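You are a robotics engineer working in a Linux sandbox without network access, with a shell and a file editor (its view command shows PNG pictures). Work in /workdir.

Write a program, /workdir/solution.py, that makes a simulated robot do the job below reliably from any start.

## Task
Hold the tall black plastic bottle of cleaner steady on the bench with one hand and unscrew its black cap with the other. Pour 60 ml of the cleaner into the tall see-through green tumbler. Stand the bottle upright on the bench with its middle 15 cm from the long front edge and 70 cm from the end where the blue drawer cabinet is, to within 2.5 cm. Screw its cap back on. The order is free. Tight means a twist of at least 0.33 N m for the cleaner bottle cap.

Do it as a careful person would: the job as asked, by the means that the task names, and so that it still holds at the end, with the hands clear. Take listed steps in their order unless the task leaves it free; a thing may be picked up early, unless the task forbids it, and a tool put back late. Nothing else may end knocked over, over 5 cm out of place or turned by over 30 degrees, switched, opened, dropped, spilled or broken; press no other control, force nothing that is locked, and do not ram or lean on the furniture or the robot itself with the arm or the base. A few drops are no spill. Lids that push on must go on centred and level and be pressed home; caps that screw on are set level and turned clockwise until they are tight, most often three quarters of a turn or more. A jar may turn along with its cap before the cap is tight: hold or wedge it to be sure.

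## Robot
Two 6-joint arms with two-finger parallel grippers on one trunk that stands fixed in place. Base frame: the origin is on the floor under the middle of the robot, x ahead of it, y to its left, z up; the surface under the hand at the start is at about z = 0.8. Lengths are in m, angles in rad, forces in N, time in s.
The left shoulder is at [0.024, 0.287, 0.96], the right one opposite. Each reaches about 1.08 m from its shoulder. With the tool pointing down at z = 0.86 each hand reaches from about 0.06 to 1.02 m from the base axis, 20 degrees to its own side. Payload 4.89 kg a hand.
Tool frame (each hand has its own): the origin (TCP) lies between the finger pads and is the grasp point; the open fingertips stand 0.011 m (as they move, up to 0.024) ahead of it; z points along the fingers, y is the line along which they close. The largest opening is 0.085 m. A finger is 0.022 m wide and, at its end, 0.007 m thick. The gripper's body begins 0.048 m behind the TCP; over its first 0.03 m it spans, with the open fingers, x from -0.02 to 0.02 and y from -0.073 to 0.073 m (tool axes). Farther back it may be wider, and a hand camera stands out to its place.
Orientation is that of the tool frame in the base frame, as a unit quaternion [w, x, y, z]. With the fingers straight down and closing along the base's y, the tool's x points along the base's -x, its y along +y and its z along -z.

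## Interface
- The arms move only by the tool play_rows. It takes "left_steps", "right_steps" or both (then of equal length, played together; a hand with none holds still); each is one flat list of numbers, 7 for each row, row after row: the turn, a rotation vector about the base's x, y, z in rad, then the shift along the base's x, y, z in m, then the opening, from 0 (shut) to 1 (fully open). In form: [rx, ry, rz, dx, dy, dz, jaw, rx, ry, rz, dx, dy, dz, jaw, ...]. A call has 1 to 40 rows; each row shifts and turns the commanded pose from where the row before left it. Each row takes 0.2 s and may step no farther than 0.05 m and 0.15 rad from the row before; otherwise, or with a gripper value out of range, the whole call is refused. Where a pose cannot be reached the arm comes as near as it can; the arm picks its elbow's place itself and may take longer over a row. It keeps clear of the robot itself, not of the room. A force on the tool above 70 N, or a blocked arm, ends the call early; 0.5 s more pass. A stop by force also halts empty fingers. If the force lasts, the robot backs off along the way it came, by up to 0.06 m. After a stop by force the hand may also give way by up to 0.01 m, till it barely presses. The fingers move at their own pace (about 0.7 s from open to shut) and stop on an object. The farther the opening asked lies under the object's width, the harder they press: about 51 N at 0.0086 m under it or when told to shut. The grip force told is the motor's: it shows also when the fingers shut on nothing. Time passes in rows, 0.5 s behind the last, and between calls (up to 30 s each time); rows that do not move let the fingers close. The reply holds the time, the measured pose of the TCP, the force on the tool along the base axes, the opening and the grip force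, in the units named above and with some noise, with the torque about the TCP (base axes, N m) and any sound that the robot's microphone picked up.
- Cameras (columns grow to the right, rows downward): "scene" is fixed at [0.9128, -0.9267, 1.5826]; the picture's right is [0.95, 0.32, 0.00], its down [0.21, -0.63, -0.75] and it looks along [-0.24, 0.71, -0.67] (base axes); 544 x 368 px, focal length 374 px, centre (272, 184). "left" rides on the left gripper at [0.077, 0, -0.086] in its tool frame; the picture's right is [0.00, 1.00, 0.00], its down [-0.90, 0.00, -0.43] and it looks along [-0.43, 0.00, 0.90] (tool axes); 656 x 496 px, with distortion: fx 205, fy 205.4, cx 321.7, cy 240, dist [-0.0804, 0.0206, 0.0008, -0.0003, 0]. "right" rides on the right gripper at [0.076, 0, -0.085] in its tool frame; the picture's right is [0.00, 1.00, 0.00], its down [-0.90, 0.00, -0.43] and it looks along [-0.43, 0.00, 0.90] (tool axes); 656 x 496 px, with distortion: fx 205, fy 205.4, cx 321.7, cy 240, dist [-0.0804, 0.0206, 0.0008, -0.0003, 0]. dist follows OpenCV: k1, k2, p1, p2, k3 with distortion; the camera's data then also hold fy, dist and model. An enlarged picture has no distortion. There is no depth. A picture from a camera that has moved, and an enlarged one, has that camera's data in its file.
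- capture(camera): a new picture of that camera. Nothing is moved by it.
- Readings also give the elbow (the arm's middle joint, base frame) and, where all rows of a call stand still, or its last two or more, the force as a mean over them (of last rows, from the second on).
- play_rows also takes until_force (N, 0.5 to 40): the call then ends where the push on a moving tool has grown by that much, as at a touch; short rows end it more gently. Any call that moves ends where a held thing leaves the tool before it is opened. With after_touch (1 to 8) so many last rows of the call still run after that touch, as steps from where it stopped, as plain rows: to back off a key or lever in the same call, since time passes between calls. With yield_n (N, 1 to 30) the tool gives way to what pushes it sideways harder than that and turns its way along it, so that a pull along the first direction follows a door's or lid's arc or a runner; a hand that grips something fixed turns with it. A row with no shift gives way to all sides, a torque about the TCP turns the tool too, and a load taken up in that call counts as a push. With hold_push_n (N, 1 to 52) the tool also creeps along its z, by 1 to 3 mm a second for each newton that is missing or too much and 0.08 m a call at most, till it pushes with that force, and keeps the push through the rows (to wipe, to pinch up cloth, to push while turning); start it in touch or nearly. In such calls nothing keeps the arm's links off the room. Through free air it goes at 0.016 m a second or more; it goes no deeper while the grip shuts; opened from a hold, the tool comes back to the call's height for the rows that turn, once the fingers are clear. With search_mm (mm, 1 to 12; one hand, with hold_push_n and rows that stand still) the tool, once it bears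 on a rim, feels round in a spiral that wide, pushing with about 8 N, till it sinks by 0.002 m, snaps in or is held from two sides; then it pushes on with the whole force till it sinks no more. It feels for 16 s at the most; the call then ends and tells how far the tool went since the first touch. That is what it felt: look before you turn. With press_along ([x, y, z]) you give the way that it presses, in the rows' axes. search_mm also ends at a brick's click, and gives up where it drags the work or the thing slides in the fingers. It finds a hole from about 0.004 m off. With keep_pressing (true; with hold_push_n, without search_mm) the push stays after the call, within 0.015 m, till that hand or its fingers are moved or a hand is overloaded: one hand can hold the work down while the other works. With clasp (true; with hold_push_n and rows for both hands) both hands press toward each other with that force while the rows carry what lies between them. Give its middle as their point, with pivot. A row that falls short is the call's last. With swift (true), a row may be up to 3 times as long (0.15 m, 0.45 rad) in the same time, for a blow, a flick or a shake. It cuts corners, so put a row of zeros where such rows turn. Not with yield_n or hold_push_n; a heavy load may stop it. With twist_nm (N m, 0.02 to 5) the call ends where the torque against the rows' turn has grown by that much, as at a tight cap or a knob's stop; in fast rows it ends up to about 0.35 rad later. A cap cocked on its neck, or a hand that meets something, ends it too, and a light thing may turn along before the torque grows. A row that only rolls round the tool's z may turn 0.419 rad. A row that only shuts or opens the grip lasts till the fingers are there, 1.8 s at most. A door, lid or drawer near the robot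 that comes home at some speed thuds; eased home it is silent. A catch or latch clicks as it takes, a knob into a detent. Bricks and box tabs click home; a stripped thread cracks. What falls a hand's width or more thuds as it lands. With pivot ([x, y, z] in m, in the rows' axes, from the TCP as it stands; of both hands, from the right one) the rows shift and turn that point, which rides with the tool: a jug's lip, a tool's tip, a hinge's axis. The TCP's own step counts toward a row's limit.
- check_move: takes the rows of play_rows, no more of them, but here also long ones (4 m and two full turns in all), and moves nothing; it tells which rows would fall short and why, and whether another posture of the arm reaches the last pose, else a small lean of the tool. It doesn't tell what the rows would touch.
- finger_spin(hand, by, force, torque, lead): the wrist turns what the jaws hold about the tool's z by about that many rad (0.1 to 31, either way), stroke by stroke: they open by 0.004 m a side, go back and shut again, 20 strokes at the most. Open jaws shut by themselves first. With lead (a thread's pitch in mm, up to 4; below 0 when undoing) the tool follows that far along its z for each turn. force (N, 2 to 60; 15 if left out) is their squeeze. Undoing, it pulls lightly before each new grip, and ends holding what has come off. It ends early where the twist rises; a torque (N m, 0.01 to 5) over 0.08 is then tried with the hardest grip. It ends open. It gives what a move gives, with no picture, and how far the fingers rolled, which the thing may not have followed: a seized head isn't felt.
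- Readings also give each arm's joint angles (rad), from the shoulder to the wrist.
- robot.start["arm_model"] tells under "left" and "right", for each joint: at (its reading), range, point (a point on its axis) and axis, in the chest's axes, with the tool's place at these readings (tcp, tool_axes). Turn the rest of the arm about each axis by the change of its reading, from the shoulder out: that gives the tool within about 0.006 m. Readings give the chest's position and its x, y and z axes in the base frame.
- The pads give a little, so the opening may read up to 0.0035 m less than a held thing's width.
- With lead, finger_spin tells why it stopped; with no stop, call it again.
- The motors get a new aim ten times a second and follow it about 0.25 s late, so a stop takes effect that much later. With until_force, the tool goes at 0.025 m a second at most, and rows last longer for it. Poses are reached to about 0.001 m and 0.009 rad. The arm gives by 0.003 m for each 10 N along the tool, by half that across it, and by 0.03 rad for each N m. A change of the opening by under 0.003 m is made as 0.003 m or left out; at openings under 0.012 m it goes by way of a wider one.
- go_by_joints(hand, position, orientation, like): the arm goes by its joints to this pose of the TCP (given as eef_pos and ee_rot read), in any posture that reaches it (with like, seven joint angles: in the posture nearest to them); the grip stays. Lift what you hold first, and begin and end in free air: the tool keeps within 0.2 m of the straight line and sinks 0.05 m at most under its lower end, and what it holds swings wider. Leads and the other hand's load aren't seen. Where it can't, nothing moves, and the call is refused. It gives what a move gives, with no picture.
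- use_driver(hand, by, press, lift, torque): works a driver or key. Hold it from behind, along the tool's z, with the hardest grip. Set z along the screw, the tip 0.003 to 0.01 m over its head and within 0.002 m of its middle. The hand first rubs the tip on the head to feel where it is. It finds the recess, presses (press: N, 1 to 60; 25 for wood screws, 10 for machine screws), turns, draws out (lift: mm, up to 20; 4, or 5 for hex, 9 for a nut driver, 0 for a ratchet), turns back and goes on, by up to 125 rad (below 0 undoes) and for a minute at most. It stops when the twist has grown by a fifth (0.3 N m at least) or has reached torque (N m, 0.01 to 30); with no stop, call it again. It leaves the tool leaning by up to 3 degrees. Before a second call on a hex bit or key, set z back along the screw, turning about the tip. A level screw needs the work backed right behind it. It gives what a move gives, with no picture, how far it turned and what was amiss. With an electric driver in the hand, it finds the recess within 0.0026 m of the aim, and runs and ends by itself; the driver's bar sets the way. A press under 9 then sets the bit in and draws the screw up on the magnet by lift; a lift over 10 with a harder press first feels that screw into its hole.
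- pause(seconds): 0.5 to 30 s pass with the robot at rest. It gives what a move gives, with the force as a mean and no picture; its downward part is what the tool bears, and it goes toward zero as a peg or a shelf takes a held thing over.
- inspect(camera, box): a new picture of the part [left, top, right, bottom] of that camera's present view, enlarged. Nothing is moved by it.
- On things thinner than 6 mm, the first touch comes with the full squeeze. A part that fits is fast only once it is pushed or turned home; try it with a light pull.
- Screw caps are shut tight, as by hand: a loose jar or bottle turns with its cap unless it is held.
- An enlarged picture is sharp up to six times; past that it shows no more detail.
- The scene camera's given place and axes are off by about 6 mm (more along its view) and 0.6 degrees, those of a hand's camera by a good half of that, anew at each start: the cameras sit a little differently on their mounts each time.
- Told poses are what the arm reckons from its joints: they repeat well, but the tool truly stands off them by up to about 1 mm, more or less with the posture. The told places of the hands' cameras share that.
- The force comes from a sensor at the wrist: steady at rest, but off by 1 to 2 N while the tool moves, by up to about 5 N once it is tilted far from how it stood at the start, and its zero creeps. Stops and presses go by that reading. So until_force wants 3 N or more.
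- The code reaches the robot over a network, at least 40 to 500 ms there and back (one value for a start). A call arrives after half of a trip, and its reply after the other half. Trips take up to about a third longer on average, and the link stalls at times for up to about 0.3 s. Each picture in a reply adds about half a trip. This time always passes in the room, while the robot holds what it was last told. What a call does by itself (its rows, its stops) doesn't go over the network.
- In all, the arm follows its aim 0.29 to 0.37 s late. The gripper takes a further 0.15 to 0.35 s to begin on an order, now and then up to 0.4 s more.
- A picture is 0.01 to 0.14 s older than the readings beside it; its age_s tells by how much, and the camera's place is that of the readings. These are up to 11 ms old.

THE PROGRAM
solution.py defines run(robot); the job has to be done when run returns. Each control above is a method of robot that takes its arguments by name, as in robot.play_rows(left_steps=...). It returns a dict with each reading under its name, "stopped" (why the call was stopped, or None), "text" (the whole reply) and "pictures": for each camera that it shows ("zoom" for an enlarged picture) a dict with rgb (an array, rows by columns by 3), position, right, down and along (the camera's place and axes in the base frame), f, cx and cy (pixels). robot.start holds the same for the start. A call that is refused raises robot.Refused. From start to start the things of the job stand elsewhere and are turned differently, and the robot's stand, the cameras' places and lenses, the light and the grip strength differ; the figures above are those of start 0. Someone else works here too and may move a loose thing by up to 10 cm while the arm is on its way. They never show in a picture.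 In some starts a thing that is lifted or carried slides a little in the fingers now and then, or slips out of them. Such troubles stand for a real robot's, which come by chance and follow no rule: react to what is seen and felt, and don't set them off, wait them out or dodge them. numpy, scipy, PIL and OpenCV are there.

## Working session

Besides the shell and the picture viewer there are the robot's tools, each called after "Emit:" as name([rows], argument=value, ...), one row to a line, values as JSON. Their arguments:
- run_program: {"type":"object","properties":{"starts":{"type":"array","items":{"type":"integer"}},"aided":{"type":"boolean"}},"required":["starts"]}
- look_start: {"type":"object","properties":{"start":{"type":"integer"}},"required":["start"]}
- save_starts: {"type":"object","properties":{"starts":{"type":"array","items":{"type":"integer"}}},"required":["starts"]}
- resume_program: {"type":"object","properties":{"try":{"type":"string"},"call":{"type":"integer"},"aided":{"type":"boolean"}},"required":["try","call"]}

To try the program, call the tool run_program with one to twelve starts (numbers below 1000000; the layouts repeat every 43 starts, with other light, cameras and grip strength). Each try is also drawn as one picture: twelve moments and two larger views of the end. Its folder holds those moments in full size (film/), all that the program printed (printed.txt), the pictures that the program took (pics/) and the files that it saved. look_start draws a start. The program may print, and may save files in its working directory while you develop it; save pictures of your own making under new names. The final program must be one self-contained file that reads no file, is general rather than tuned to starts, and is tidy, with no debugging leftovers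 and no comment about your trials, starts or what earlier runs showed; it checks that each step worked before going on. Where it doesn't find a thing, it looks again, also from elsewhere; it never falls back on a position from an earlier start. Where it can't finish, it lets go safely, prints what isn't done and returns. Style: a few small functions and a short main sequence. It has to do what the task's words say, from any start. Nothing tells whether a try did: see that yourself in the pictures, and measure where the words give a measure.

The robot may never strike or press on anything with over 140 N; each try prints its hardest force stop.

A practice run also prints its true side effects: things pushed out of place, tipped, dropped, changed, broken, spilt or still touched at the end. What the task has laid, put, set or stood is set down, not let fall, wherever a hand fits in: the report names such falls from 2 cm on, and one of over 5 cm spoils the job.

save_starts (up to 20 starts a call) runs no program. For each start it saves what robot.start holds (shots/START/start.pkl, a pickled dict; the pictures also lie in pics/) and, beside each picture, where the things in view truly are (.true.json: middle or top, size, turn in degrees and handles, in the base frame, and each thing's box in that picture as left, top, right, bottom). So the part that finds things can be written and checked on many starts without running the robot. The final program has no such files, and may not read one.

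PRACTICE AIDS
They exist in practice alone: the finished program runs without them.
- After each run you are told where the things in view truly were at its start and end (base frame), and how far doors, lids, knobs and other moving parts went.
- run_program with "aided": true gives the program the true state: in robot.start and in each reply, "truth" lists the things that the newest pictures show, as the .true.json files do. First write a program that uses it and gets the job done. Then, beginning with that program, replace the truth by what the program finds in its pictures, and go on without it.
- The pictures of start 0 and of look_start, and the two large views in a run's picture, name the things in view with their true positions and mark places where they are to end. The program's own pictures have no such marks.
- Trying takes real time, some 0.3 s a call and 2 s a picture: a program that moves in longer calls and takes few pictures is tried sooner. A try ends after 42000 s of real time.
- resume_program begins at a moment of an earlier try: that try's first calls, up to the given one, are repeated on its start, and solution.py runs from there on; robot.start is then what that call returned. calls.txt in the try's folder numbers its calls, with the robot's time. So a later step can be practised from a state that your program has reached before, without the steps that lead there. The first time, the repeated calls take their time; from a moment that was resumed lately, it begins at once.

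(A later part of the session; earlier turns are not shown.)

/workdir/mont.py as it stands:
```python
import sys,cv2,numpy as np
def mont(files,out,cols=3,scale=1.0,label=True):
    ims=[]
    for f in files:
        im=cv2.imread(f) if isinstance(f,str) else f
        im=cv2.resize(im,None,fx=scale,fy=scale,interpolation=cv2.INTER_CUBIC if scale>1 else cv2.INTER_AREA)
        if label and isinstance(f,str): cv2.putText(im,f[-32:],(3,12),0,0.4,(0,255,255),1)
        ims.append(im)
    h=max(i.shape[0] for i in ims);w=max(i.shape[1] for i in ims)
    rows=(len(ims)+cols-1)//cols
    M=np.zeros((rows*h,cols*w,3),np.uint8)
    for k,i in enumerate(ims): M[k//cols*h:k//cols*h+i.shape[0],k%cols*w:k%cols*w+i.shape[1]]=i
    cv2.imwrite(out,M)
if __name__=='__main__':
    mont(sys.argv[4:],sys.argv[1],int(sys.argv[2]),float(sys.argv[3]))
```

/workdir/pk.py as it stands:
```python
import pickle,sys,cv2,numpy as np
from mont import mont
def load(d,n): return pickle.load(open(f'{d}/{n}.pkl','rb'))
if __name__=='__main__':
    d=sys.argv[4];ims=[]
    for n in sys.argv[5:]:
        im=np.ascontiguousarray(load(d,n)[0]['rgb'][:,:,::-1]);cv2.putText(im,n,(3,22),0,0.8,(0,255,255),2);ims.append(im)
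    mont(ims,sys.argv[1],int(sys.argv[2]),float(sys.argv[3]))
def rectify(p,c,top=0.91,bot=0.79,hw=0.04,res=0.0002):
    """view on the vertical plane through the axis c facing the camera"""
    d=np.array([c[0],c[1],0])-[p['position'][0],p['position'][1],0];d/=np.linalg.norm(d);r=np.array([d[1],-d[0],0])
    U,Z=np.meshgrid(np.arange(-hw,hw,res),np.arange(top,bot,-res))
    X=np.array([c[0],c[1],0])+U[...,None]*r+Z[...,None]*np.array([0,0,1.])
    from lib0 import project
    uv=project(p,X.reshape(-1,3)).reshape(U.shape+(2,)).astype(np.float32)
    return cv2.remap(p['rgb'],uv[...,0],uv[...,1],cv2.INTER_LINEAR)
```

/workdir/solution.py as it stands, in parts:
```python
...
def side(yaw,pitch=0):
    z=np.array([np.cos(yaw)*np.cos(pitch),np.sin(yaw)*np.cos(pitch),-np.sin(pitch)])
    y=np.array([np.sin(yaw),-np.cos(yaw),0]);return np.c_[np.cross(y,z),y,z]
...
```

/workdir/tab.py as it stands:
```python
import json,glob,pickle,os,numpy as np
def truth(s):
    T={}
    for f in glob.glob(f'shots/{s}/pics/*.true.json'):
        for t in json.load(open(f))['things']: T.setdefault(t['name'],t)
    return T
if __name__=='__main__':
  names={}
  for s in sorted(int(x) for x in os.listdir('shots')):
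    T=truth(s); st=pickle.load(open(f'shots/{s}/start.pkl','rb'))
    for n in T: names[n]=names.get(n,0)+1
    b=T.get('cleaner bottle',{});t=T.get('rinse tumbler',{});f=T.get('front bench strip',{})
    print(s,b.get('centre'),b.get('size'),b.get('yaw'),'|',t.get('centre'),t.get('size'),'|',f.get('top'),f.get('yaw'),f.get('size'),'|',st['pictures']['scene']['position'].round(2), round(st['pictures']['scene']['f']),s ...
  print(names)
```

```bash
cd /workdir; mkdir -p src; cat > src/a_head.py <<'E'
import cv2
import numpy as np
from scipy.ndimage import gaussian_filter, map_coordinates
from scipy.optimize import brentq, minimize
from scipy.spatial.transform import Rotation

UP = np.array([0.0, 0.0, 1.0])
BENCH_Z = 0.80

# Shapes as (radius, height over the foot), in m.
BODY = [(0.034, 0.0), (0.034, 0.130), (0.0245, 0.146), (0.013, 0.153)]
NECK = [(0.013, 0.153), (0.013, 0.165)]
CAP = [(0.016, 0.1545), (0.016, 0.1675)]
RIM_RADIUS, RIM_HEIGHT = 0.0239, 0.0915
TUMBLER_INSIDE = [(0.0165, 0.004), (0.0232, 0.092)]


class Failure(Exception):
    """A step that could not be done."""


E
cat > src/b_vision.py <<'E'
# ---------------------------------------------------------------- pictures

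def project(pic, points):
    """Pixels (..., 2) of base-frame points; what the lens cannot see gets NaN."""
    rel = np.asarray(points) - pic["position"]
    depth = rel @ pic["along"]
    depth = np.where(depth > 0.01, depth, np.nan)
    x, y = rel @ pic["right"] / depth, rel @ pic["down"] / depth
    k1, k2, p1, p2, k3 = pic.get("dist", np.zeros(5))
    r2 = x * x + y * y
    gain = np.where(r2 < 6, 1 + r2 * (k1 + r2 * (k2 + r2 * k3)), np.nan)
    u = x * gain + 2 * p1 * x * y + p2 * (r2 + 2 * x * x)
    v = y * gain + 2 * p2 * x * y + p1 * (r2 + 2 * y * y)
    return np.stack([pic["cx"] + pic["f"] * u, pic["cy"] + pic.get("fy", pic["f"]) * v], -1)


def sample(image, pixels):
    """Values of a one-channel image at pixels (..., 2); NaN outside it."""
    pixels = np.nan_to_num(pixels, nan=-9.0)
    return map_coordinates(image, [pixels[..., 1], pixels[..., 0]], order=1, cval=np.nan)


def logs(pic, blur):
    """The smoothed red, green and blue planes on a log scale, where light and colour cast only add."""
    return np.log(gaussian_filter(pic["rgb"].astype(np.float32), (blur, blur, 0)) + 8).transpose(2, 0, 1)


def plane(centre, half, step):
    """A level square grid of points round centre; rows go along x, columns along y."""
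    ticks = np.arange(-half, half + step / 2, step)
    x, y = np.meshgrid(ticks, ticks, indexing="ij")
    return np.asarray(centre) + np.stack([x, y, 0 * x], -1)


def circle(radius, count=48):
    angle = np.arange(count) * 2 * np.pi / count
    return radius * np.stack([np.cos(angle), np.sin(angle), 0 * angle], -1)


def climb(score, start, steps):
    """The local maximum of score near start, and its value."""
    start = np.asarray(start, float)
    simplex = np.vstack([start, start + np.diag(steps)])
    best = minimize(lambda x: -score(x), start, method="Nelder-Mead",
                    options=dict(initial_simplex=simplex, xatol=5e-5, fatol=1e-3, maxfev=150))
    return best.x, -best.fun


# ---------------------------------------------------------------- the bench

def wood_map(pic, grid):
    """1 where the grid shows orange wood, 0 where it shows something else, NaN out of view."""
    red, _, blue = logs(pic, 1.0)
    warmth = sample(red - blue, project(pic, grid))
    seen = np.isfinite(warmth)
    scaled = np.clip(warmth[seen] * 150, 0, 255).astype(np.uint8)
    split = cv2.threshold(scaled, 0, 1, cv2.THRESH_OTSU)[0] / 150
    return np.where(seen, warmth > split, np.nan)


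def wood_starts(wood, grid, run=12):
    """In each column, the first point where a run of other things gives way to a run of wood."""
    sums = np.lib.stride_tricks.sliding_window_view(wood, run, axis=0).mean(-1)
    rise = np.nan_to_num(sums[run:] - sums[:-run])
    points = []
    for column in np.flatnonzero(rise.max(0) > 0.9):
        first = np.argmax(rise[:, column] > 0.9)
        row = first + np.argmax(rise[first:first + run, column]) + run
        points.append((grid[row, column, :2] + grid[row - 1, column, :2]) / 2)
    return np.reshape(points, (-1, 2))


def straight_edge(points, inward, least):
    """The line that most points lie on as (normal, offset), with the normal near inward; or None."""
    if len(points) < least:
        return None
    angles = np.arctan2(inward[1], inward[0]) + np.linspace(-0.4, 0.4, 161)
    normals = np.stack([np.cos(angles), np.sin(angles)], -1)
    away = normals @ points.T
    near = np.abs(away - np.median(away, 1, keepdims=True)) < 0.004
    on = points[near[near.sum(1).argmax()]]
    if len(on) < max(least, 0.5 * len(points)):
        return None
    normal = np.linalg.svd(on - on.mean(0), full_matrices=False)[2][1]
    normal *= np.sign(normal @ inward)
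    return normal, normal @ on.mean(0)


def front_edge(pic):
    grid = plane([0.45, pic["position"][1], BENCH_Z], 0.3, 0.002)
    return straight_edge(wood_starts(wood_map(pic, grid), grid), [1, 0], 80)


def end_edge(pic, front):
    """The bench's right-hand end, where the drawer cabinet is, taken along the bare front planks."""
    grid = plane([0.5, pic["position"][1], BENCH_Z], 0.4, 0.002)
    points = wood_starts(wood_map(pic, grid).T, grid.transpose(1, 0, 2))
    behind = points @ front[0] - front[1]
    points = points[(behind > 0.01) & (behind < 0.2)]
    inward = np.array([-front[0][1], front[0][0]])
    edge = straight_edge(points, inward, 35)
    return edge and (inward, np.median(points @ inward))


# ---------------------------------------------------------------- the bottle

def outline(pic, profile, foot, turn=np.eye(3)):
    """Points round the outline of a convex turned shape, relative to its foot, and their outward pixel normals."""
    points = np.vstack([circle(radius) + height * UP for radius, height in profile]) @ turn.T
    pixels = project(pic, foot + points)
    if not np.isfinite(pixels).all():
        return np.zeros((0, 3)), np.zeros((0, 2))
    hull = cv2.convexHull(pixels.astype(np.float32), returnPoints=False)[:, 0]
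    hull = np.append(hull, hull[0])
    length = np.append(0, np.cumsum(np.linalg.norm(np.diff(pixels[hull], axis=0), axis=1)))
    ticks = np.linspace(0, length[-1], 90, endpoint=False)
    points = np.stack([np.interp(ticks, length, points[hull, k]) for k in range(3)], -1)
    pixels = project(pic, foot + points)
    normals = (np.roll(pixels, -1, 0) - np.roll(pixels, 1, 0))[:, ::-1] * [1, -1]
    normals *= np.sign(np.sum(normals * (pixels - pixels.mean(0)))) / np.linalg.norm(normals, axis=1, keepdims=True)
    return points, normals


def darker_inside(pic, gray, points, normals, gap):
    """For each outline point, 0 to 1: how clearly the picture steps from dark within to light without."""
    pixels = project(pic, points)
    step = sample(gray, pixels + gap * normals) - sample(gray, pixels - gap * normals)
    return np.tanh(1.5 * np.maximum(np.nan_to_num(step), 0))


def fit_bottle(pic, guess, reach):
    """The foot of the capped bottle that stands within reach of guess, and how well its outline fits."""
    def score(feet, gray, gap):
        points = np.asarray(feet)[..., None, :] + shape[0]
        return darker_inside(pic, gray, points, shape[1], gap).sum(-1) / 90

    foot = np.array([guess[0], guess[1], BENCH_Z])
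    scale = pic["f"] / np.linalg.norm(foot + 0.12 * UP - pic["position"])
    for half, step in ((reach, 0.006), (0.012, 0.002), (0.003, 0.0005)):
        shape = outline(pic, BODY + CAP, foot)
        size = max(1.0, 0.6 * step * scale)
        feet = plane(foot, half, step).reshape(-1, 3)
        scores = score(feet, logs(pic, 0.7 * size).mean(0), 1.5 * size)
        foot = feet[scores.argmax()]
    return foot, scores.max()


def spot_bottle(pics):
    """Places where every picture shows the black of the bottle's upper body, best first."""
    grid = plane([0.62, 0, BENCH_Z + 0.115], 0.42, 0.006)
    votes = []
    for pic in pics:
        gray = logs(pic, 0.7).mean(0)
        dark = np.nan_to_num(np.clip(np.median(gray) - sample(gray, project(pic, grid)), -0.3, 1.2))
        votes.append(gaussian_filter(dark, 3) - 0.8 * gaussian_filter(dark, 10))
    return peaks(np.min(votes, 0) + np.mean(votes, 0), grid, 4, 10)


def peaks(scores, grid, count, apart):
    top = np.flatnonzero(scores == cv2.dilate(scores, np.ones((2 * apart + 1,) * 2, np.uint8)))
    return grid.reshape(-1, 3)[top[np.argsort(-scores.ravel()[top])[:count]]]


E
cat src/a_head.py src/b_vision.py > vis.py; cat > t1.py <<'E'
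from vis import *
from tab import truth
import pickle,os,time
np.set_printoptions(precision=1,suppress=True,linewidth=160)
for s in sorted(int(x) for x in os.listdir('shots')):
    st=pickle.load(open(f'shots/{s}/start.pkl','rb'));T=truth(s);P=st['pictures']
    top=T['front bench strip']['top'];b=np.array(T['cleaner bottle']['centre'])
    t=time.time();out=[]
    for c in ('left','right'):
        f=front_edge(P[c])
        out.append(None if f is None else np.array([1000*((f[1]-f[0][1]*P[c]['position'][1])/f[0][0]-(top[0]-0.14)),np.degrees(f[0][1])]))
    cs=spot_bottle([P['left'],P['right']])
    k=np.linalg.norm(cs[:,:2]-b[:2],axis=1)
    fits=[fit_bottle(P[c],cs[k.argmin()],0.03) for c in ('left','right')]
    oth=max(np.mean([fit_bottle(P[c],x,0.03)[1] for c in ('left','right')]) for i,x in enumerate(cs) if i!=k.argmin())
    print(s,*out,'rank',k.argmin(),round(k.min()*1000),*[(f'{(f[0]-b)[:2]*1000} {f[1]:.2f}') for f in fits],round(oth,2),round(time.time()-t,2))
E
python3 t1.py
```

```text
0 [-1.  -0.6] [2.2 0.6] rank 0 3 [ 1.  -0.5] 0.57 [ 0.5 -3.5] 0.56 0.36 0.44
1 None [-3.4  0.2] rank 0 13 [ 0. -4.] 0.66 [-3. -3.] 0.69 0.39 0.45
2 [-9.8 -0.5] [-2.   0.1] rank 0 9 [-5.5  1.5] 0.68 [0.5 3. ] 0.62 0.44 0.46
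3 [-8.9 -0.8] [0.5 0.6] rank 0 8 [-3.  -8.5] 0.73 [1. 2.] 0.62 0.28 0.46
4 [-4.7 -0.8] [-5.1  0.8] rank 0 9 [-4.5  0.5] 0.67 [-2.   2.5] 0.79 0.46 0.46
5 [-1.9 -0.4] [1.1 0.6] rank 0 7 [0. 3.] 0.66 [ 1.5 -3. ] 0.52 0.34 0.46
6 [-3.5  0.3] [-1.7  0.8] rank 0 16 [0.  4.5] 0.59 [ 0.5 -7. ] 0.59 0.43 0.45
7 None [3.6 0.1] rank 0 11 [ 3.  -0.5] 0.74 [ 1.5 -6.5] 0.57 0.38 0.45
8 [-1.3  0.3] [-6.3  0.4] rank 0 7 [ 1.5 -4.5] 0.57 [-7.5 -4.5] 0.67 0.64 0.46
9 [-8.4 -0.7] [-6.6  0.3] rank 0 8 [-2.  -3.5] 0.66 [-2. -5.] 0.74 0.48 0.46
10 [-6.6  0. ] [-6.6  0.8] rank 0 12 [-2.5 -0.5] 0.74 [-2.5  4. ] 0.72 0.45 0.46
11 None [-0.1  0.4] rank 0 9 [-4.5 -1. ] 0.61 [-2.5 -5. ] 0.65 0.43 0.46
12 [-6.4 -0.7] [-7.2  0.8] rank 0 6 [-3.5  2.5] 0.72 [-4.  5.] 0.80 0.36 0.47
13 [-1.7 -0.5] [-5.   0.3] rank 0 8 [ 2.  -0.5] 0.63 [-2. -4.] 0.75 0.45 0.48
14 [-6.6 -0.4] [-2.   0.5] rank 0 6 [-1. -4.] 0.82 [0.5 1.5] 0.67 0.49 0.46
15 [8.7 0.3] [-6.3 -0.2] rank 0 8 [5.5 9.5] 0.51 [-4.5  4. ] 0.61 0.28 0.46
16 [ 2.4 -0.5] [-2.1  0.5] rank 0 3 [2. 7.] 0.57 [-0.5  2.5] 0.75 0.33 0.43
17 [-2.9 -0.5] [-2.3 -0.4] rank 0 9 [-3.5 -1. ] 0.65 [-0.5 -1.5] 0.67 0.32 0.44
18 [-9.7 -0.6] [4.6 0.5] rank 0 9 [-2.  -5.5] 0.78 [ 3.5 -5. ] 0.56 0.41 0.43
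19 [-1.6 -0.2] [-8.8  1.1] rank 0 4 [-0.5  1.5] 0.70 [-5.   2.5] 0.84 0.49 0.43
20 [-5.  -0.6] [-2.3  0.5] rank 0 13 [-3.5 -6. ] 0.67 [3.  0.5] 0.77 0.41 0.43
21 [-1.4 -0.7] [-6.8  0.4] rank 0 4 [ 2. -1.] 0.77 [-1.  -2.5] 0.74 0.36 0.44
22 [-4.8 -0.2] [-2.3 -0.3] rank 0 6 [1.  3.5] 0.65 [ 0.5 -0.5] 0.63 0.37 0.42
23 [-4.1 -0.8] [-7.2  0.3] rank 0 10 [-1.5 -6.5] 0.80 [-2. -7.] 0.62 0.5 0.43
24 [-5.4  0.2] [1.3 0.8] rank 0 12 [-4.5  7. ] 0.78 [ 0.5 -5. ] 0.56 0.33 0.43
25 [-11.8   0.5] [0.3 0.3] rank 0 7 [-4.  1.] 0.68 [0.5 1.5] 0.74 0.44 0.43
26 [ 0.7 -0.1] None rank 0 2 [-0.5  0.5] 0.50 [ 2.5 -3.5] 0.65 0.41 0.42
27 None [1.6 0.2] rank 0 7 [-2.  4.] 0.56 [-2.5 -9. ] 0.52 0.31 0.45
28 [-3.6 -0.4] [-3.   0.2] rank 0 3 [ 1.5 -2.5] 0.78 [ 0.5 -6. ] 0.61 0.45 0.43
29 [-5.  -0.7] [1.9 1. ] rank 0 7 [-1. -5.] 0.67 [ 2.5 -0.5] 0.81 0.38 0.43
30 [1.4 0. ] [ 0.6 -0.3] rank 0 7 [ 1.5 -6. ] 0.75 [ 2.5 -0.5] 0.60 0.39 0.43
31 [-4.9  0.3] [-9.7  0.1] rank 0 4 [-0.5  3.5] 0.67 [-3.5 -0.5] 0.65 0.36 0.43
32 [-10.8  -0.2] [-4.   0.8] rank 0 9 [-3.  1.] 0.65 [0.5 1.5] 0.59 0.38 0.44
33 None None rank 0 12 [-0.5 -8.5] 0.70 [  4.5 -10.5] 0.49 0.34 0.44
34 [-3.   0.4] [-7.6  0.6] rank 0 8 [ 3. -2.] 0.71 [-1.5  3. ] 0.86 0.49 0.45
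35 [-1.  -0.7] [-6.3  0.9] rank 0 2 [-0.5  4.5] 0.68 [-2.   2.5] 0.62 0.37 0.45
36 [-3.5 -0.3] [-4.8  1. ] rank 0 6 [3.  2.5] 0.69 [-5. -2.] 0.75 0.52 0.45
37 [-1.9  0.8] [-1.3  0.1] rank 0 3 [-2.5  7.5] 0.55 [-1.5 -2. ] 0.72 0.41 0.45
38 [-2.5  0.2] [-3.8  0.5] rank 0 6 [ 3. -2.] 0.62 [ 4.5 -1.5] 0.71 0.41 0.45
39 [-7.2 -1.1] [-6.6  0.2] rank 0 7 [-1.5 -4.5] 0.59 [-1.  -1.5] 0.62 0.41 0.41
40 [ 0.8 -0.6] [2.  0.5] rank 0 7 [3. 0.] 0.81 [ 5.5 -4.5] 0.70 0.4 0.4
41 [-7.7 -0.2] [-4.   0.1] rank 0 4 [0. 4.] 0.73 [ 1.5 -4. ] 0.71 0.43 0.39
42 [ 1.2 -0.1] [0.4 0.5] rank 0 6 [ 1.5 -2.5] 0.61 [4.  1.5] 0.74 0.5 0.4
43 [ 3.6 -0.5] [9.1 0.9] rank 0 10 [ 6.5 -5. ] 0.64 [ 9.5 -1.5] 0.64 0.33 0.4
44 [-5.3 -0.2] [ 8.2 -0.1] rank 0 1 [ 2. -2.] 0.69 [ 7.  -9.5] 0.72 0.49 0.41
45 [-3.6 -0.4] [-4.4  1. ] rank 0 6 [ 0.5 -7.5] 0.69 [-2.  -5.5] 0.66 0.38 0.41
86 [-6.4 -0.3] [-8.6  0.9] rank 0 8 [-1.5 -1. ] 0.64 [-1.   5.5] 0.70 0.43 0.4
87 None [-1.6  0.8] rank 0 13 [ 0.  -5.5] 0.71 [-3.   2.5] 0.73 0.43 0.41
```

```bash
cd /workdir; cat > src/c_vision2.py <<'E'
def fit_neck(pic, guess, turn):
    """The middle of the held bottle's mouth, near guess, and how well it fits; turn's z is the bottle's axis."""
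    def score(mouth, gray, gap):
        return darker_inside(pic, gray, np.asarray(mouth)[..., None, :] + points, normals, gap).sum(-1) / 90

    neck = [(radius, height - NECK[1][1]) for radius, height in NECK]
    points, normals = outline(pic, neck, guess, turn)
    scale = pic["f"] / ((guess - pic["position"]) @ pic["along"]) / 1000
    ticks = np.arange(-0.018, 0.0181, 0.0015)
    mouths = guess + np.stack(np.meshgrid(ticks, ticks, ticks), -1).reshape(-1, 3)
    coarse = score(mouths, logs(pic, 0.5 * scale).mean(0), 1.2 * scale)
    gray = logs(pic, 0.2 * scale).mean(0)
    return climb(lambda mouth: score(mouth, gray, 0.4 * scale), mouths[coarse.argmax()], [0.001] * 3)


# ---------------------------------------------------------------- the tumbler

def rim_score(pic, gray, centres, gap):
    """How clearly a thin pale level ring of the tumbler's size shows round each of the centres, up to 1."""
    pixels = project(pic, np.asarray(centres)[..., None, :] + circle(RIM_RADIUS))
    normals = (np.roll(pixels, -1, -2) - np.roll(pixels, 1, -2))[..., ::-1] * [1, -1]
    normals *= gap / np.linalg.norm(normals, axis=-1, keepdims=True)
    ridge = sample(gray, pixels) - np.maximum(sample(gray, pixels + normals), sample(gray, pixels - normals))
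    return np.tanh(4 * np.maximum(np.nan_to_num(ridge), -0.05)).mean(-1)


def pixels_per_mm(pic, point):
    return pic["f"] / max((point - pic["position"]) @ pic["along"], 0.05) / 1000


def spot_rims(pic, middle, reach, count):
    """The likeliest rims at the tumbler's height within reach of middle, best first."""
    middle = np.array([middle[0], middle[1], BENCH_Z + RIM_HEIGHT])
    scale = pixels_per_mm(pic, middle)
    gray = logs(pic, max(0.7, scale)).mean(0)
    grid = plane(middle, reach, 0.002)
    scores = np.array([rim_score(pic, gray, row, max(2.0, 3 * scale)) for row in grid])
    return peaks(scores, grid, count, 8)


def fit_rim(pic, guess):
    """The middle of the rim near guess, in three dimensions, and how clearly it shows."""
    scale = pixels_per_mm(pic, guess)
    sight = (guess - pic["position"]) / np.linalg.norm(guess - pic["position"])
    starts = guess + np.arange(-0.016, 0.0161, 0.002)[:, None, None, None] * sight + plane([0, 0, 0], 0.004, 0.001)
    starts = starts.reshape(-1, 3)
    gray = logs(pic, max(0.7, 0.45 * scale)).mean(0)
    gap = max(2.0, 1.6 * scale)
    start = starts[rim_score(pic, gray, starts, gap).argmax()]
    return climb(lambda centre: rim_score(pic, gray, centre, gap), start, [0.001] * 3)


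def greenness(pic, rim):
    """How much greener the tumbler's wall is than its colourless rim."""
    red, green, _ = logs(pic, 1.0)
    wall = rim + np.vstack([circle(0.01) - depth * UP for depth in (0.02, 0.03, 0.04)])
    tint = [np.nanmedian(sample(green - red, project(pic, p))) for p in (wall, rim + circle(RIM_RADIUS))]
    return tint[0] - tint[1]


def inner_radius(depth):
    (low, floor), (high, top) = TUMBLER_INSIDE
    return low + (high - low) * depth / (top - floor)


def millilitres(depth):
    low, high = inner_radius(0), inner_radius(depth)
    return 1e6 * np.pi * depth * (low * low + low * high + high * high) / 3


def far_wall(pic, rim, depths):
    """The colours (3, depths, angles) of the far inner wall, unrolled, at these heights over the floor."""
    away = rim - pic["position"]
    angle = np.arctan2(away[1], away[0]) + np.linspace(-1.0, 1.0, 60)
    points = inner_radius(depths)[:, None, None] * np.stack([np.cos(angle), np.sin(angle), 0 * angle], -1)
    points = points + rim + (depths + TUMBLER_INSIDE[0][1] - RIM_HEIGHT)[:, None, None] * UP
    pixels = project(pic, points)
    return np.array([sample(colour, pixels) for colour in logs(pic, 1.5)])


def level_scores(empty, now):
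    depths = np.arange(-0.006, 0.084, 0.0002)
    change = far_wall(*now, depths) - far_wall(*empty, depths)
    change -= np.nanmedian(change[:, depths > 0.064], axis=(1, 2), keepdims=True)
    size = np.linalg.norm(gaussian_filter(np.nan_to_num(change), (0, 1, 1)), axis=0)
    changed = np.tanh(size / 0.06).mean(1)
    below = np.convolve(changed, np.ones(15) / 15, "valid")
    return depths[15:-14] - 0.0001, below[:-15] - below[15:], change


def read_level(empty, now):
    depths, scores, _ = level_scores(empty, now)
    return (millilitres(max(depths[scores.argmax()], 0)) if scores.max() > 0.2 else 0.0), scores.max()


E
cat > src/d_flow.py <<'E'
# ---------------------------------------------------------------- how the bottle pours

def held_volume(tilt, head):
    """The millilitres in the bottle at this tilt when the surface stands head above the lip."""
    height = np.linspace(0.002, NECK[1][1], 82)
    radius = np.interp(height, *np.transpose(BODY + NECK[1:])[::-1]) - WALL
    reach = (np.asarray(head)[..., None] + (height[-1] - height) * np.cos(tilt)) / np.sin(tilt) - radius[-1]
    part = np.clip(reach / radius, -1, 1)
    area = radius ** 2 * (np.arccos(-part) + part * np.sqrt(1 - part ** 2))
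    return 1e6 * area.mean(-1) * (height[-1] - height[0])


def tilt_for(volume, head):
    """The tilt at which that many millilitres stand head above the lip."""
    volume = np.clip(volume, held_volume(2.0, head) + 1, held_volume(0.5, head) - 1)
    return brentq(lambda tilt: held_volume(tilt, head) - volume, 0.5, 2.0)


def outflow(volume, tilts):
    """The millilitres that run over the lip, as over a round weir, while the bottle takes one tilt a row."""
    heads, step = np.linspace(0, 0.02, 21), 0.04
    times = np.arange(0, ROW_TIME * (len(tilts) - 1), step)
    left = volume
    for tilt in np.interp(times, ROW_TIME * np.arange(len(tilts)), tilts):
        left -= step * WEIR * np.interp(left, held_volume(tilt, heads), heads) ** 2
    return volume - left


def dip(rest, tilt, hold):
    """The tilts of a dip from rest to tilt and back, held there for so many rows."""
    there = np.linspace(rest, tilt, int(np.ceil(abs(tilt - rest) / 0.14)) + 1)
    return np.concatenate([there, [tilt] * hold, there[-2::-1]])


def plan_dip(volume, rest, wanted):
    """A dip that pours the wanted millilitres briskly enough not to run down the neck."""
    brisk = tilt_for(volume - wanted / 2, BRISK_HEAD)
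    hold = next((n for n in range(24) if outflow(volume, dip(rest, brisk, n)) >= wanted), 24)
    tilt = brentq(lambda tilt: outflow(volume, dip(rest, tilt, hold)) - wanted, rest + 0.001, brisk + 0.1, xtol=1e-4)
    return dip(rest, tilt, hold)


def lip_height(tilt):
    """How far over the rim the lip has to be for the bottle's shoulder to clear it."""
    height = np.linspace(0, NECK[1][1], 166)
    out = np.interp(height, *np.transpose(BODY + NECK[1:])[::-1]) - NECK[1][0]
    down = NECK[1][1] - height
    back = down * np.sin(tilt) - out * np.cos(tilt)
    drop = down * np.cos(tilt) + out * np.sin(tilt)
    over_rim = drop[back < RIM_RADIUS - LIP_BACK + 0.003].max() + 0.005
    return max(over_rim, drop.max() + 0.045 - RIM_HEIGHT)


E
cat > src/e_rig.py <<'E'
# ---------------------------------------------------------------- the robot

def turned(axis, angle):
    return Rotation.from_rotvec(angle * np.asarray(axis, float)).as_matrix()


def from_above(yaw):
    """Tool axes that point down; at yaw 0 the camera is on the robot's side."""
    return turned(UP, yaw) @ np.diag([-1.0, 1.0, -1.0])


def from_side(yaw, pitch=0.0, tilt=0.0):
    """Tool axes that point toward yaw, camera on top; tilt tips a held bottle to the left."""
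    level = np.array([[0.0, 0.0, 1.0], [0.0, -1.0, 0.0], [1.0, 0.0, 0.0]])
    return turned(UP, yaw) @ turned([0, 1, 0], pitch) @ level @ turned(UP, -tilt)


class Rig:
    """The robot with its latest readings."""

    def __init__(self, robot):
        self.robot, self.now = robot, robot.start
        self.jaw = {hand: min(1.0, self.width(hand) / FULL_OPENING) for hand in ("left", "right")}
        self.lenses = {hand: (robot.start["pictures"][hand], *self.pose(hand)) for hand in self.jaw}

    def call(self, name, **arguments):
        reply = getattr(self.robot, name)(**arguments)
        self.now = {**self.now, **reply}
        return reply

    def pose(self, hand):
        turn = Rotation.from_quat(np.roll(self.now[hand + "_ee_rot"], -1))
        return np.array(self.now[hand + "_eef_pos"]), turn.as_matrix()

    def width(self, hand):
        return self.now[hand + "_width"]

    def play(self, hand, poses, **options):
        """Go through (position, axes) poses, one a row, from the first on. Returns why it stopped, or None."""
        rows = [[*Rotation.from_matrix(b[1] @ a[1].T).as_rotvec(), *(b[0] - a[0]), self.jaw[hand]]
                for a, b in zip(poses, poses[1:])]
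        for first in range(0, len(rows), 40):
            steps = np.ravel(rows[first:first + 40]).tolist()
            stopped = self.call("play_rows", **{hand + "_steps": steps}, **options)["stopped"]
            if stopped:
                return stopped
        return None

    def line(self, hand, position=None, axes=None, step=0.04, swing=0.12):
        """The poses of a straight way from where the hand is."""
        here, now = self.pose(hand)
        shift = np.zeros(3) if position is None else position - here
        turn = np.zeros(3) if axes is None else Rotation.from_matrix(axes @ now.T).as_rotvec()
        count = int(max(np.linalg.norm(shift) / step, np.linalg.norm(turn) / swing)) + 1
        return [(here + part * shift, turned(turn, part) @ now) for part in np.linspace(0, 1, count + 1)]

    def move(self, hand, position=None, axes=None, step=0.04, swing=0.12):
        """Go straight through free air, and arrive."""
        stopped = self.play(hand, self.line(hand, position, axes, step, swing))
        if stopped:
            raise Stopped(f"the {hand} hand was stopped: {stopped}")
        if position is not None and np.linalg.norm(self.pose(hand)[0] - position) > 0.01:
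            raise Failure(f"the {hand} hand does not reach {np.round(position, 2)}")

    def shift(self, hand, by, step=0.02):
        self.move(hand, self.pose(hand)[0] + by, step=step)

    def feel(self, hand, position, force):
        """Go slowly toward position; true if something was touched on the way."""
        return bool(self.play(hand, self.line(hand, position, step=0.003), until_force=force))

    def grip(self, hand, opening):
        self.jaw[hand] = min(1.0, opening / FULL_OPENING)
        self.play(hand, [self.pose(hand)] * 2)
        return self.width(hand)

    def load(self, hand, count=10):
        """The downward force on the hand. The sensor's error changes with each move, so average over several."""
        forces = []
        for k in range(count):
            self.shift(hand, 0.004 * (-1) ** k * UP)
            forces.append(-self.now[hand + "_ft_force"][2])
        return np.mean(forces)

    def look(self, camera, points=None):
        """A whole picture, or one enlarged to just hold these points."""
        if points is not None:
            pic, then, axes_then = self.lenses[camera]
            here, axes = self.pose(camera)
            pixels = project(pic, (points - here) @ axes @ axes_then.T + then)
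            size = np.array(pic["rgb"].shape[1::-1])
            if np.isfinite(pixels).all():
                low, high = np.clip(pixels.min(0), 0, size), np.clip(pixels.max(0), 0, size)
                half = size * max(((high - low) / size).max(), 1 / 6) / 2
                middle = np.clip((low + high) / 2, half, size - half)
                box = [int(edge) for edge in (*(middle - half), *(middle + half))]
                return self.call("inspect", camera=camera, box=box)["pictures"]["zoom"]
        return self.call("capture", camera=camera)["pictures"][camera]


def around(centre, radius, below=0.0, above=0.0):
    """Points on an upright drum round centre."""
    return np.vstack([centre + circle(radius, 12) + height * UP for height in (-below, above)])


E
cat > src/f_steps.py <<'E'
# ---------------------------------------------------------------- the steps

def find_goal(rig):
    """Measure the bench's front edge and cabinet end from above its corner; returns the bottle's place."""
    rough = [front_edge(rig.robot.start["pictures"][hand]) for hand in ("left", "right")]
    x = np.mean([edge[1] for edge in rough if edge] or [0.35]) + 0.14
    y = -0.6
    for _ in range(5):
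        rig.move("right", np.array([x, y, 1.12]), from_above(0))
        pic = rig.look("right")
        front = front_edge(pic)
        end = front and end_edge(pic, front)
        print("EDGES", front, end)
        if not end:
            x, y = x + (0 if front else 0.04), max(y - 0.12, -0.95)
            continue
        corner = np.linalg.solve([front[0], end[0]], [front[1], end[1]])
        if abs(y - corner[1] - 0.1) < 0.07:
            break
        x, y = corner + [0.14, 0.1]
    else:
        raise Failure("the bench's corner was not found")
    rig.move("right", np.array([x, y + 0.55, 1.12]) * [1, 0, 1] + [0, min(y + 0.55, -0.25), 0])
    middle = front_edge(rig.look("right"))
    print("MIDDLE", middle)
    front = middle or front
    foot = np.linalg.solve([front[0], end[0]], [front[1] + FROM_FRONT, end[0] @ corner + FROM_END])
    return np.append(foot, BENCH_Z)


def turn_left_hand_sideways(rig):
    axes = from_side(-0.4, 0.35)
    rig.call("go_by_joints", hand="left", position=[0.62, 0.32, 1.15], like=[-0.2, 0, 0, 2.0, 0.3, -1.1, 0],
             orientation=np.roll(Rotation.from_matrix(axes).as_quat(), 1).tolist())


def search_tumbler(rig, middle, reach):
    """The middle of the tumbler's rim, if the left camera shows it within reach of middle."""
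    pic = rig.look("left", around(middle, reach))
    for spot in spot_rims(pic, middle, reach, 4):
        close = rig.look("left", around(spot, 0.045, 0.07))
        rim, score = fit_rim(close, spot_rims(close, spot, 0.012, 1)[0])
        print("RIM", spot, rim, score, greenness(close, rim))
        if score > 0.45 and greenness(close, rim) > 0.03:
            return rim
    return None


def find_tumbler(rig):
    for y, yaw in ((0.32, -0.4), (0.2, -0.1), (0.25, -0.8)):
        rig.move("left", np.array([0.62, y, 1.15]), from_side(yaw, 0.35))
        middle = rig.pose("left")[0] + 0.36 * from_side(yaw)[:, 2]
        rim = search_tumbler(rig, np.append(middle[:2], BENCH_Z + RIM_HEIGHT), 0.24)
        if rim is not None:
            rig.move("left", np.array([0.6, 0.42, 1.1]), from_side(-0.2))
            return rim
    raise Failure("the tumbler was not found")


def see_bottle(rig, guess, reach):
    """The bottle's foot as the right camera shows it, or None."""
    foot, score = fit_bottle(rig.look("right"), guess, reach)
    print("BOTTLE", foot, score)
    return foot if score > 0.4 else None


def find_bottle(rig):
    for y in (-0.2, -0.05, -0.35):
        rig.move("right", np.array([0.52, y, 1.17]), from_above(0))
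        pic = rig.look("right")
        spots = spot_bottle([pic, rig.robot.start["pictures"]["left"]])
        foot, score = max((fit_bottle(pic, spot, 0.03) for spot in spots), key=lambda fit: fit[1])
        print("FOUND", foot, score)
        if score > 0.45:
            return foot
    raise Failure("the bottle was not found")


def centre_over_bottle(rig, foot):
    """Look down on the bottle from two sides, which also gives the camera's own error in tool axes."""
    for _ in range(4):
        seen = []
        for yaw in (CAP_YAW - 2.4, CAP_YAW):
            rig.move("right", foot + 0.25 * UP, from_above(yaw), swing=0.14)
            seen.append(see_bottle(rig, foot, 0.13))
        if any(place is None for place in seen):
            foot = find_bottle(rig)
            continue
        both = from_above(CAP_YAW - 2.4) - from_above(CAP_YAW)
        error = np.append(np.linalg.solve(both[:2, :2], (seen[0] - seen[1])[:2]), 0)
        aimed, foot = foot, seen[1]
        print("ERROR", error)
        if np.linalg.norm(error) < 0.012 and np.linalg.norm(foot - aimed) < 0.025:
            return foot - from_above(CAP_YAW) @ error, error
    raise Failure("the bottle does not stand still")


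def take_by_cap(rig, foot):
    """Close the right hand on the standing bottle's cap. Returns the empty hand's load."""
    for _ in range(4):
        rig.grip("right", 0.065)
        foot, error = centre_over_bottle(rig, foot)
        tare = rig.load("right")
        rig.move("right", foot + 0.205 * UP, step=0.02)
        for height in (CAP_GRIP, None):
            seen = see_bottle(rig, foot, 0.12)
            if seen is None or np.linalg.norm(seen - from_above(CAP_YAW) @ error - foot) > 0.006:
                break
            if height and rig.feel("right", foot + height * UP, 4):
                break
        else:
            if abs(rig.grip("right", 0) - 2 * CAP[0][0]) < 0.004:
                return tare
        rig.grip("right", 0.065)
        rig.move("right", np.append(rig.pose("right")[0][:2], BENCH_Z + 0.25))
    raise Failure("the bottle could not be taken")


def bring_bottle(rig, goal):
    """Carry the shut bottle by its cap to the goal, where both hands reach it. Returns its millilitres."""
    tare = take_by_cap(rig, find_bottle(rig))
    rig.shift("right", 0.012 * UP, step=0.006)
    weight = rig.load("right") - tare
    rig.move("right", goal + (CAP_GRIP + 0.012) * UP, from_above(CAP_YAW), step=0.015)
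    print("SET", rig.feel("right", goal + (CAP_GRIP - 0.008) * UP, 3), rig.pose("right")[0], weight)
    return weight / 9.81 * 1000 - EMPTY_GRAMS


def hold_bottle(rig, goal):
    """Pass the standing bottle from the right hand to the left, which takes its body from the side."""
    axes = from_side(HOLD_YAW)
    grip = goal + BODY_GRIP * UP + HOLD_DEPTH * axes[:, 2]
    rig.move("left", grip + 0.12 * UP - 0.12 * axes[:, 2] + [0.05, 0.05, 0], axes)
    rig.move("left", grip - 0.09 * axes[:, 2], axes, step=0.03)
    tare = rig.load("left")
    if rig.feel("left", grip, 6):
        raise Failure("the left hand met something beside the bottle")
    rig.grip("right", 0.048)
    if abs(rig.grip("left", 0) - 0.065) > 0.005:
        raise Failure("the left hand does not hold the bottle")
    return tare


def see_mouth(rig):
    """Where the left camera shows the middle of the held bottle's mouth, in tool axes."""
    here, axes = rig.pose("left")
    guess = here + axes @ MOUTH
    mouth, score = fit_neck(rig.look("left", around(guess, 0.035, 0.035, 0.035)), guess, axes[:, [1, 2, 0]])
    print("MOUTH", (mouth - here) @ axes, score)
    return (mouth - here) @ axes


def roll_back(rig):
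    """Undo the right wrist's roll, the way that its joint allows."""
    joints = rig.now["right_joint angles"]
    angle = joints[0] - CAP_YAW - joints[6]
    here, axes = rig.pose("right")
    rig.play("right", [(here, axes @ turned(UP, part * angle)) for part in np.linspace(0, 1, 16)])


def unscrew(rig, goal):
    """Take the cap off and keep it aside. Returns the place of the right hand on the shut cap."""
    seat = goal + CAP_GRIP * UP
    rig.move("right", seat, from_above(CAP_YAW))
    for _ in range(3):
        reply = rig.call("finger_spin", hand="right", by=-12, force=30, torque=1.5, lead=-PITCH)
        print("SPIN", reply["stopped"], rig.pose("right")[0], rig.width("right"), rig.width("left"))
        if abs(rig.width("right") - 2 * CAP[0][0]) < 0.004:
            break
    else:
        raise Failure("the cap does not come off")
    rig.jaw["right"] = 0.0
    rig.move("right", seat + 0.03 * UP, step=0.008)
    roll_back(rig)
    rig.move("right", seat + [0, -0.18, 0.03], from_above(CAP_YAW), step=0.02)
    return seat


def pour_pose(rim, mouth, tilt, lift=0.0):
    """The left hand's pose that has the bottle's lip just over the tumbler at this tilt."""
    axes = from_side(POUR_YAW, tilt=tilt)
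    lip = rim + LIP_BACK * from_side(POUR_YAW)[:, 1] + (lip_height(tilt) + lift) * UP
    return lip - axes @ (mouth - [0, NECK[1][0], 0]), axes


def gauge(rig, rim):
    """An enlarged picture of the tumbler under the lip, with its rim as it shows there."""
    pic = rig.look("left", around(rim, 0.032, 0.09, 0.01))
    rim, score = fit_rim(pic, spot_rims(pic, rim, 0.014, 1)[0])
    print("GAUGE", rim, score)
    return pic, rim


def pour(rig, rim, volume, tare):
    rig.shift("left", 0.015 * UP, step=0.005)
    print("LEFTLOAD", rig.load("left") - tare)
    rig.move("left", np.append(rig.pose("left")[0][:2], 1.0), step=0.015)
    rig.move("left", np.append(rim[:2] + [-0.3, 0], 1.0), from_side(POUR_YAW), step=0.02)
    rim = search_tumbler(rig, rim, 0.13)
    rest = tilt_for(volume, 0) - 0.12
    mouth = see_mouth(rig)
    rig.move("left", *pour_pose(rim, mouth, 0.6, 0.06), step=0.02, swing=0.05)
    rig.move("left", *pour_pose(rim, mouth, rest, 0.025), step=0.01, swing=0.04)
    mouth = see_mouth(rig)
    rim = gauge(rig, rim)[1]
    rig.move("left", *pour_pose(rim, mouth, rest), step=0.008)
    empty = gauge(rig, rim)
    rim, poured = empty[1], 0.0
    volume += 25
    for _ in range(9):
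        missing = AMOUNT - poured
        if missing < 2.5:
            break
        tilts = plan_dip(volume, rest, 8 if poured < 3 else missing if missing < 15 else min(0.6 * missing, 25))
        rig.play("left", [pour_pose(rim, mouth, tilt) for tilt in tilts])
        rig.call("pause", seconds=1.5)
        level, score = read_level(empty, gauge(rig, rim))
        gain = level - poured
        print("DIP", round(volume), np.degrees(tilts.max()), len(tilts), "expected", outflow(volume, tilts), "gain", gain, "level", level, score)
        if gain > 1.5:
            volume = brentq(lambda v: outflow(v, tilts) - gain, volume - 150, volume + 150, xtol=0.2) - gain
        else:
            volume -= 30
        poured = max(level, poured)
    see_mouth(rig)
    rig.move("left", *pour_pose(rim, mouth, rest - 0.15, 0.02), step=0.01)
    rig.move("left", *pour_pose(rim, mouth, 0.6, 0.06), step=0.015, swing=0.06)
    rig.move("left", np.append(rim[:2] + [-0.3, 0], 1.0), from_side(POUR_YAW), step=0.02, swing=0.05)


def stand_bottle(rig, goal):
    axes = from_side(HOLD_YAW)
    grip = goal + BODY_GRIP * UP + HOLD_DEPTH * axes[:, 2]
    rig.move("left", np.append(grip[:2], 1.0), axes, step=0.02)
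    rig.move("left", grip + 0.025 * UP, step=0.015)
    print("STAND", rig.feel("left", grip - 0.01 * UP, 3), rig.pose("left")[0])
    see_mouth(rig)


def screw_on(rig, seat):
    rig.move("right", seat + 0.03 * UP, from_above(CAP_YAW), step=0.02)
    rig.move("right", seat + 0.014 * UP, step=0.008)
    print(rig.play("right", [rig.pose("right")] * 7, hold_push_n=6, search_mm=6), rig.pose("right")[0] - seat)
    reply = rig.call("finger_spin", hand="right", by=12, force=30, torque=TIGHT, lead=PITCH)
    print("SPIN", reply["stopped"], reply.get("fingers rolled"), rig.pose("right")[0] - seat, rig.width("left"))
    rig.grip("right", 0.06)
    rig.shift("right", 0.1 * UP)
    rig.grip("left", FULL_OPENING)
    rig.shift("left", -0.09 * rig.pose("left")[1][:, 2])


def run(robot):
    rig = Rig(robot)
    try:
        goal = find_goal(rig)
        print("GOAL", goal)
        turn_left_hand_sideways(rig)
        rim = find_tumbler(rig)
        volume = bring_bottle(rig, goal)
        tare = hold_bottle(rig, goal)
        seat = unscrew(rig, goal)
        see_mouth(rig)
        pour(rig, rim, volume, tare)
        stand_bottle(rig, goal)
        screw_on(rig, seat)
    except (Failure, robot.Refused) as trouble:
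        print("Not done:", trouble)
E
python3 - <<'E'
s=open('src/a_head.py').read()
s=s.replace('''

class Failure(Exception):
    """A step that could not be done."""
''','''WALL = 0.001
EMPTY_GRAMS = 35

AMOUNT = 60.0
FROM_FRONT, FROM_END = 0.15, 0.70
TIGHT, PITCH = 0.45, 3

ROW_TIME, FULL_OPENING = 0.2, 0.085
CAP_GRIP, BODY_GRIP, HOLD_DEPTH = 0.177, 0.075, -0.002
HOLD_YAW, POUR_YAW = -1.0, -0.8
CAP_YAW = HOLD_YAW + np.pi / 2
MOUTH = np.array([NECK[1][1] - BODY_GRIP, 0, -HOLD_DEPTH])
WEIR, BRISK_HEAD, LIP_BACK = 3.2e5, 0.0062, 0.005


class Failure(Exception):
    """A step that could not be done."""


class Stopped(Failure):
    """A move through free air that was ended early."""
''')
open('src/a_head.py','w').write(s)
E
cat > src/z_dev.py <<'E'


# ---- development logging
np.set_printoptions(precision=4, suppress=True, linewidth=200)
import pickle as _pickle
_call = Rig.call
_count = [0]
def _logged(self, name, **arguments):
    reply = _call(self, name, **arguments)
    _count[0] += 1
    if reply.get("stopped"):
        print(f"  [{_count[0]} t={reply['time_s']} {name} stopped: {reply['stopped']}]")
    for cam, pic in (reply.get("pictures") or {}).items():
        things = {t["name"]: (t["centre"], t["tilt"]) for t in reply.get("truth", []) if t["name"] in ("cleaner bottle", "cleaner bottle cap", "rinse tumbler")}
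        _pickle.dump((pic, {k: v for k, v in self.now.items() if k != "pictures"}), open(f"p{_count[0]}.pkl", "wb"))
        print(f"  [p{_count[0]} t={reply['time_s']} {arguments.get('camera')} {things or ''}]")
    return reply
Rig.call = _logged
E
cat > build.sh <<'E'
cd /workdir; cat src/[a-f]_*.py > sol.py; if [ "$1" = final ]; then cp sol.py solution.py; else cat sol.py src/z_dev.py > solution.py; fi; python3 -c "import solution"
E
sh build.sh; python3 - <<'E'
from sol import *
from pk import load
import time
for v in (150,200,250,300,350,400,450): 
    t=tilt_for(v,0);t0=time.time();d=plan_dip(v,t-0.12,20);print(v,np.degrees(t).round(1),round(lip_height(t),4),np.degrees(d.max()).round(1),len(d),round(time.time()-t0,2))
d='runs/009_start0'
R=np.array([0.947,0.118,0.8915])
G={}
for n in ['c2','e0','d11','g1']:
    p=load(d,n)[0];t0=time.time();r,s=fit_rim(p,spot_rims(p,R,0.014,1)[0]);print(n,r,s,greenness(p,r),time.time()-t0);G[n]=(p,r)
print(read_level(G['c2'],G['e0']),read_level(G['c2'],G['d11']))
for n in ['c2','e0','g0','h0']:
    p,s=load(d,n);here=np.array(s['left_eef_pos']);ax=Rotation.from_quat(np.roll(s['left_ee_rot'],-1)).as_matrix()
    t0=time.time();m,sc=fit_neck(p,here+ax@MOUTH,ax[:,[1,2,0]]);print(n,(m-here)@ax,sc,time.time()-t0)
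E
```

```text
150 88.6 0.0188 93.2 13 0.03
200 85.2 0.0207 89.8 13 0.03
250 81.9 0.0227 86.5 13 0.03
300 78.5 0.0247 83.2 13 0.03
350 74.8 0.0277 79.7 13 0.03
400 69.2 0.0325 75.6 13 0.03
450 57.2 0.0605 67.5 16 0.04
c2 [0.94380697 0.12044228 0.89450321] 0.7247225642204285 0.107583985 0.07075619697570801
e0 [0.94426968 0.11950196 0.89412387] 0.5714626908302307 0.10936777 0.08076858520507812
d11 [0.94467612 0.11964991 0.8942487 ] 0.5606053471565247 0.103524305 0.07439017295837402
g1 [0.94328793 0.12026635 0.89465362] 0.7758199572563171 0.10002871 0.08107614517211914
(0.0, np.float64(0.16130041281382235)) (np.float64(40.55541757502899), np.float64(0.2322881539662679))
c2 [0.09381117 0.0016758  0.00693042] 0.7109328508377075 0.3294849395751953
e0 [0.09410102 0.00179337 0.00654163] 0.7329033017158508 0.19676685333251953
g0 [0.09386544 0.00194289 0.00597221] 0.6470454931259155 0.17316365242004395
h0 [0.09470139 0.00202991 0.01240772] 0.6058206558227539 0.17086076736450195
```

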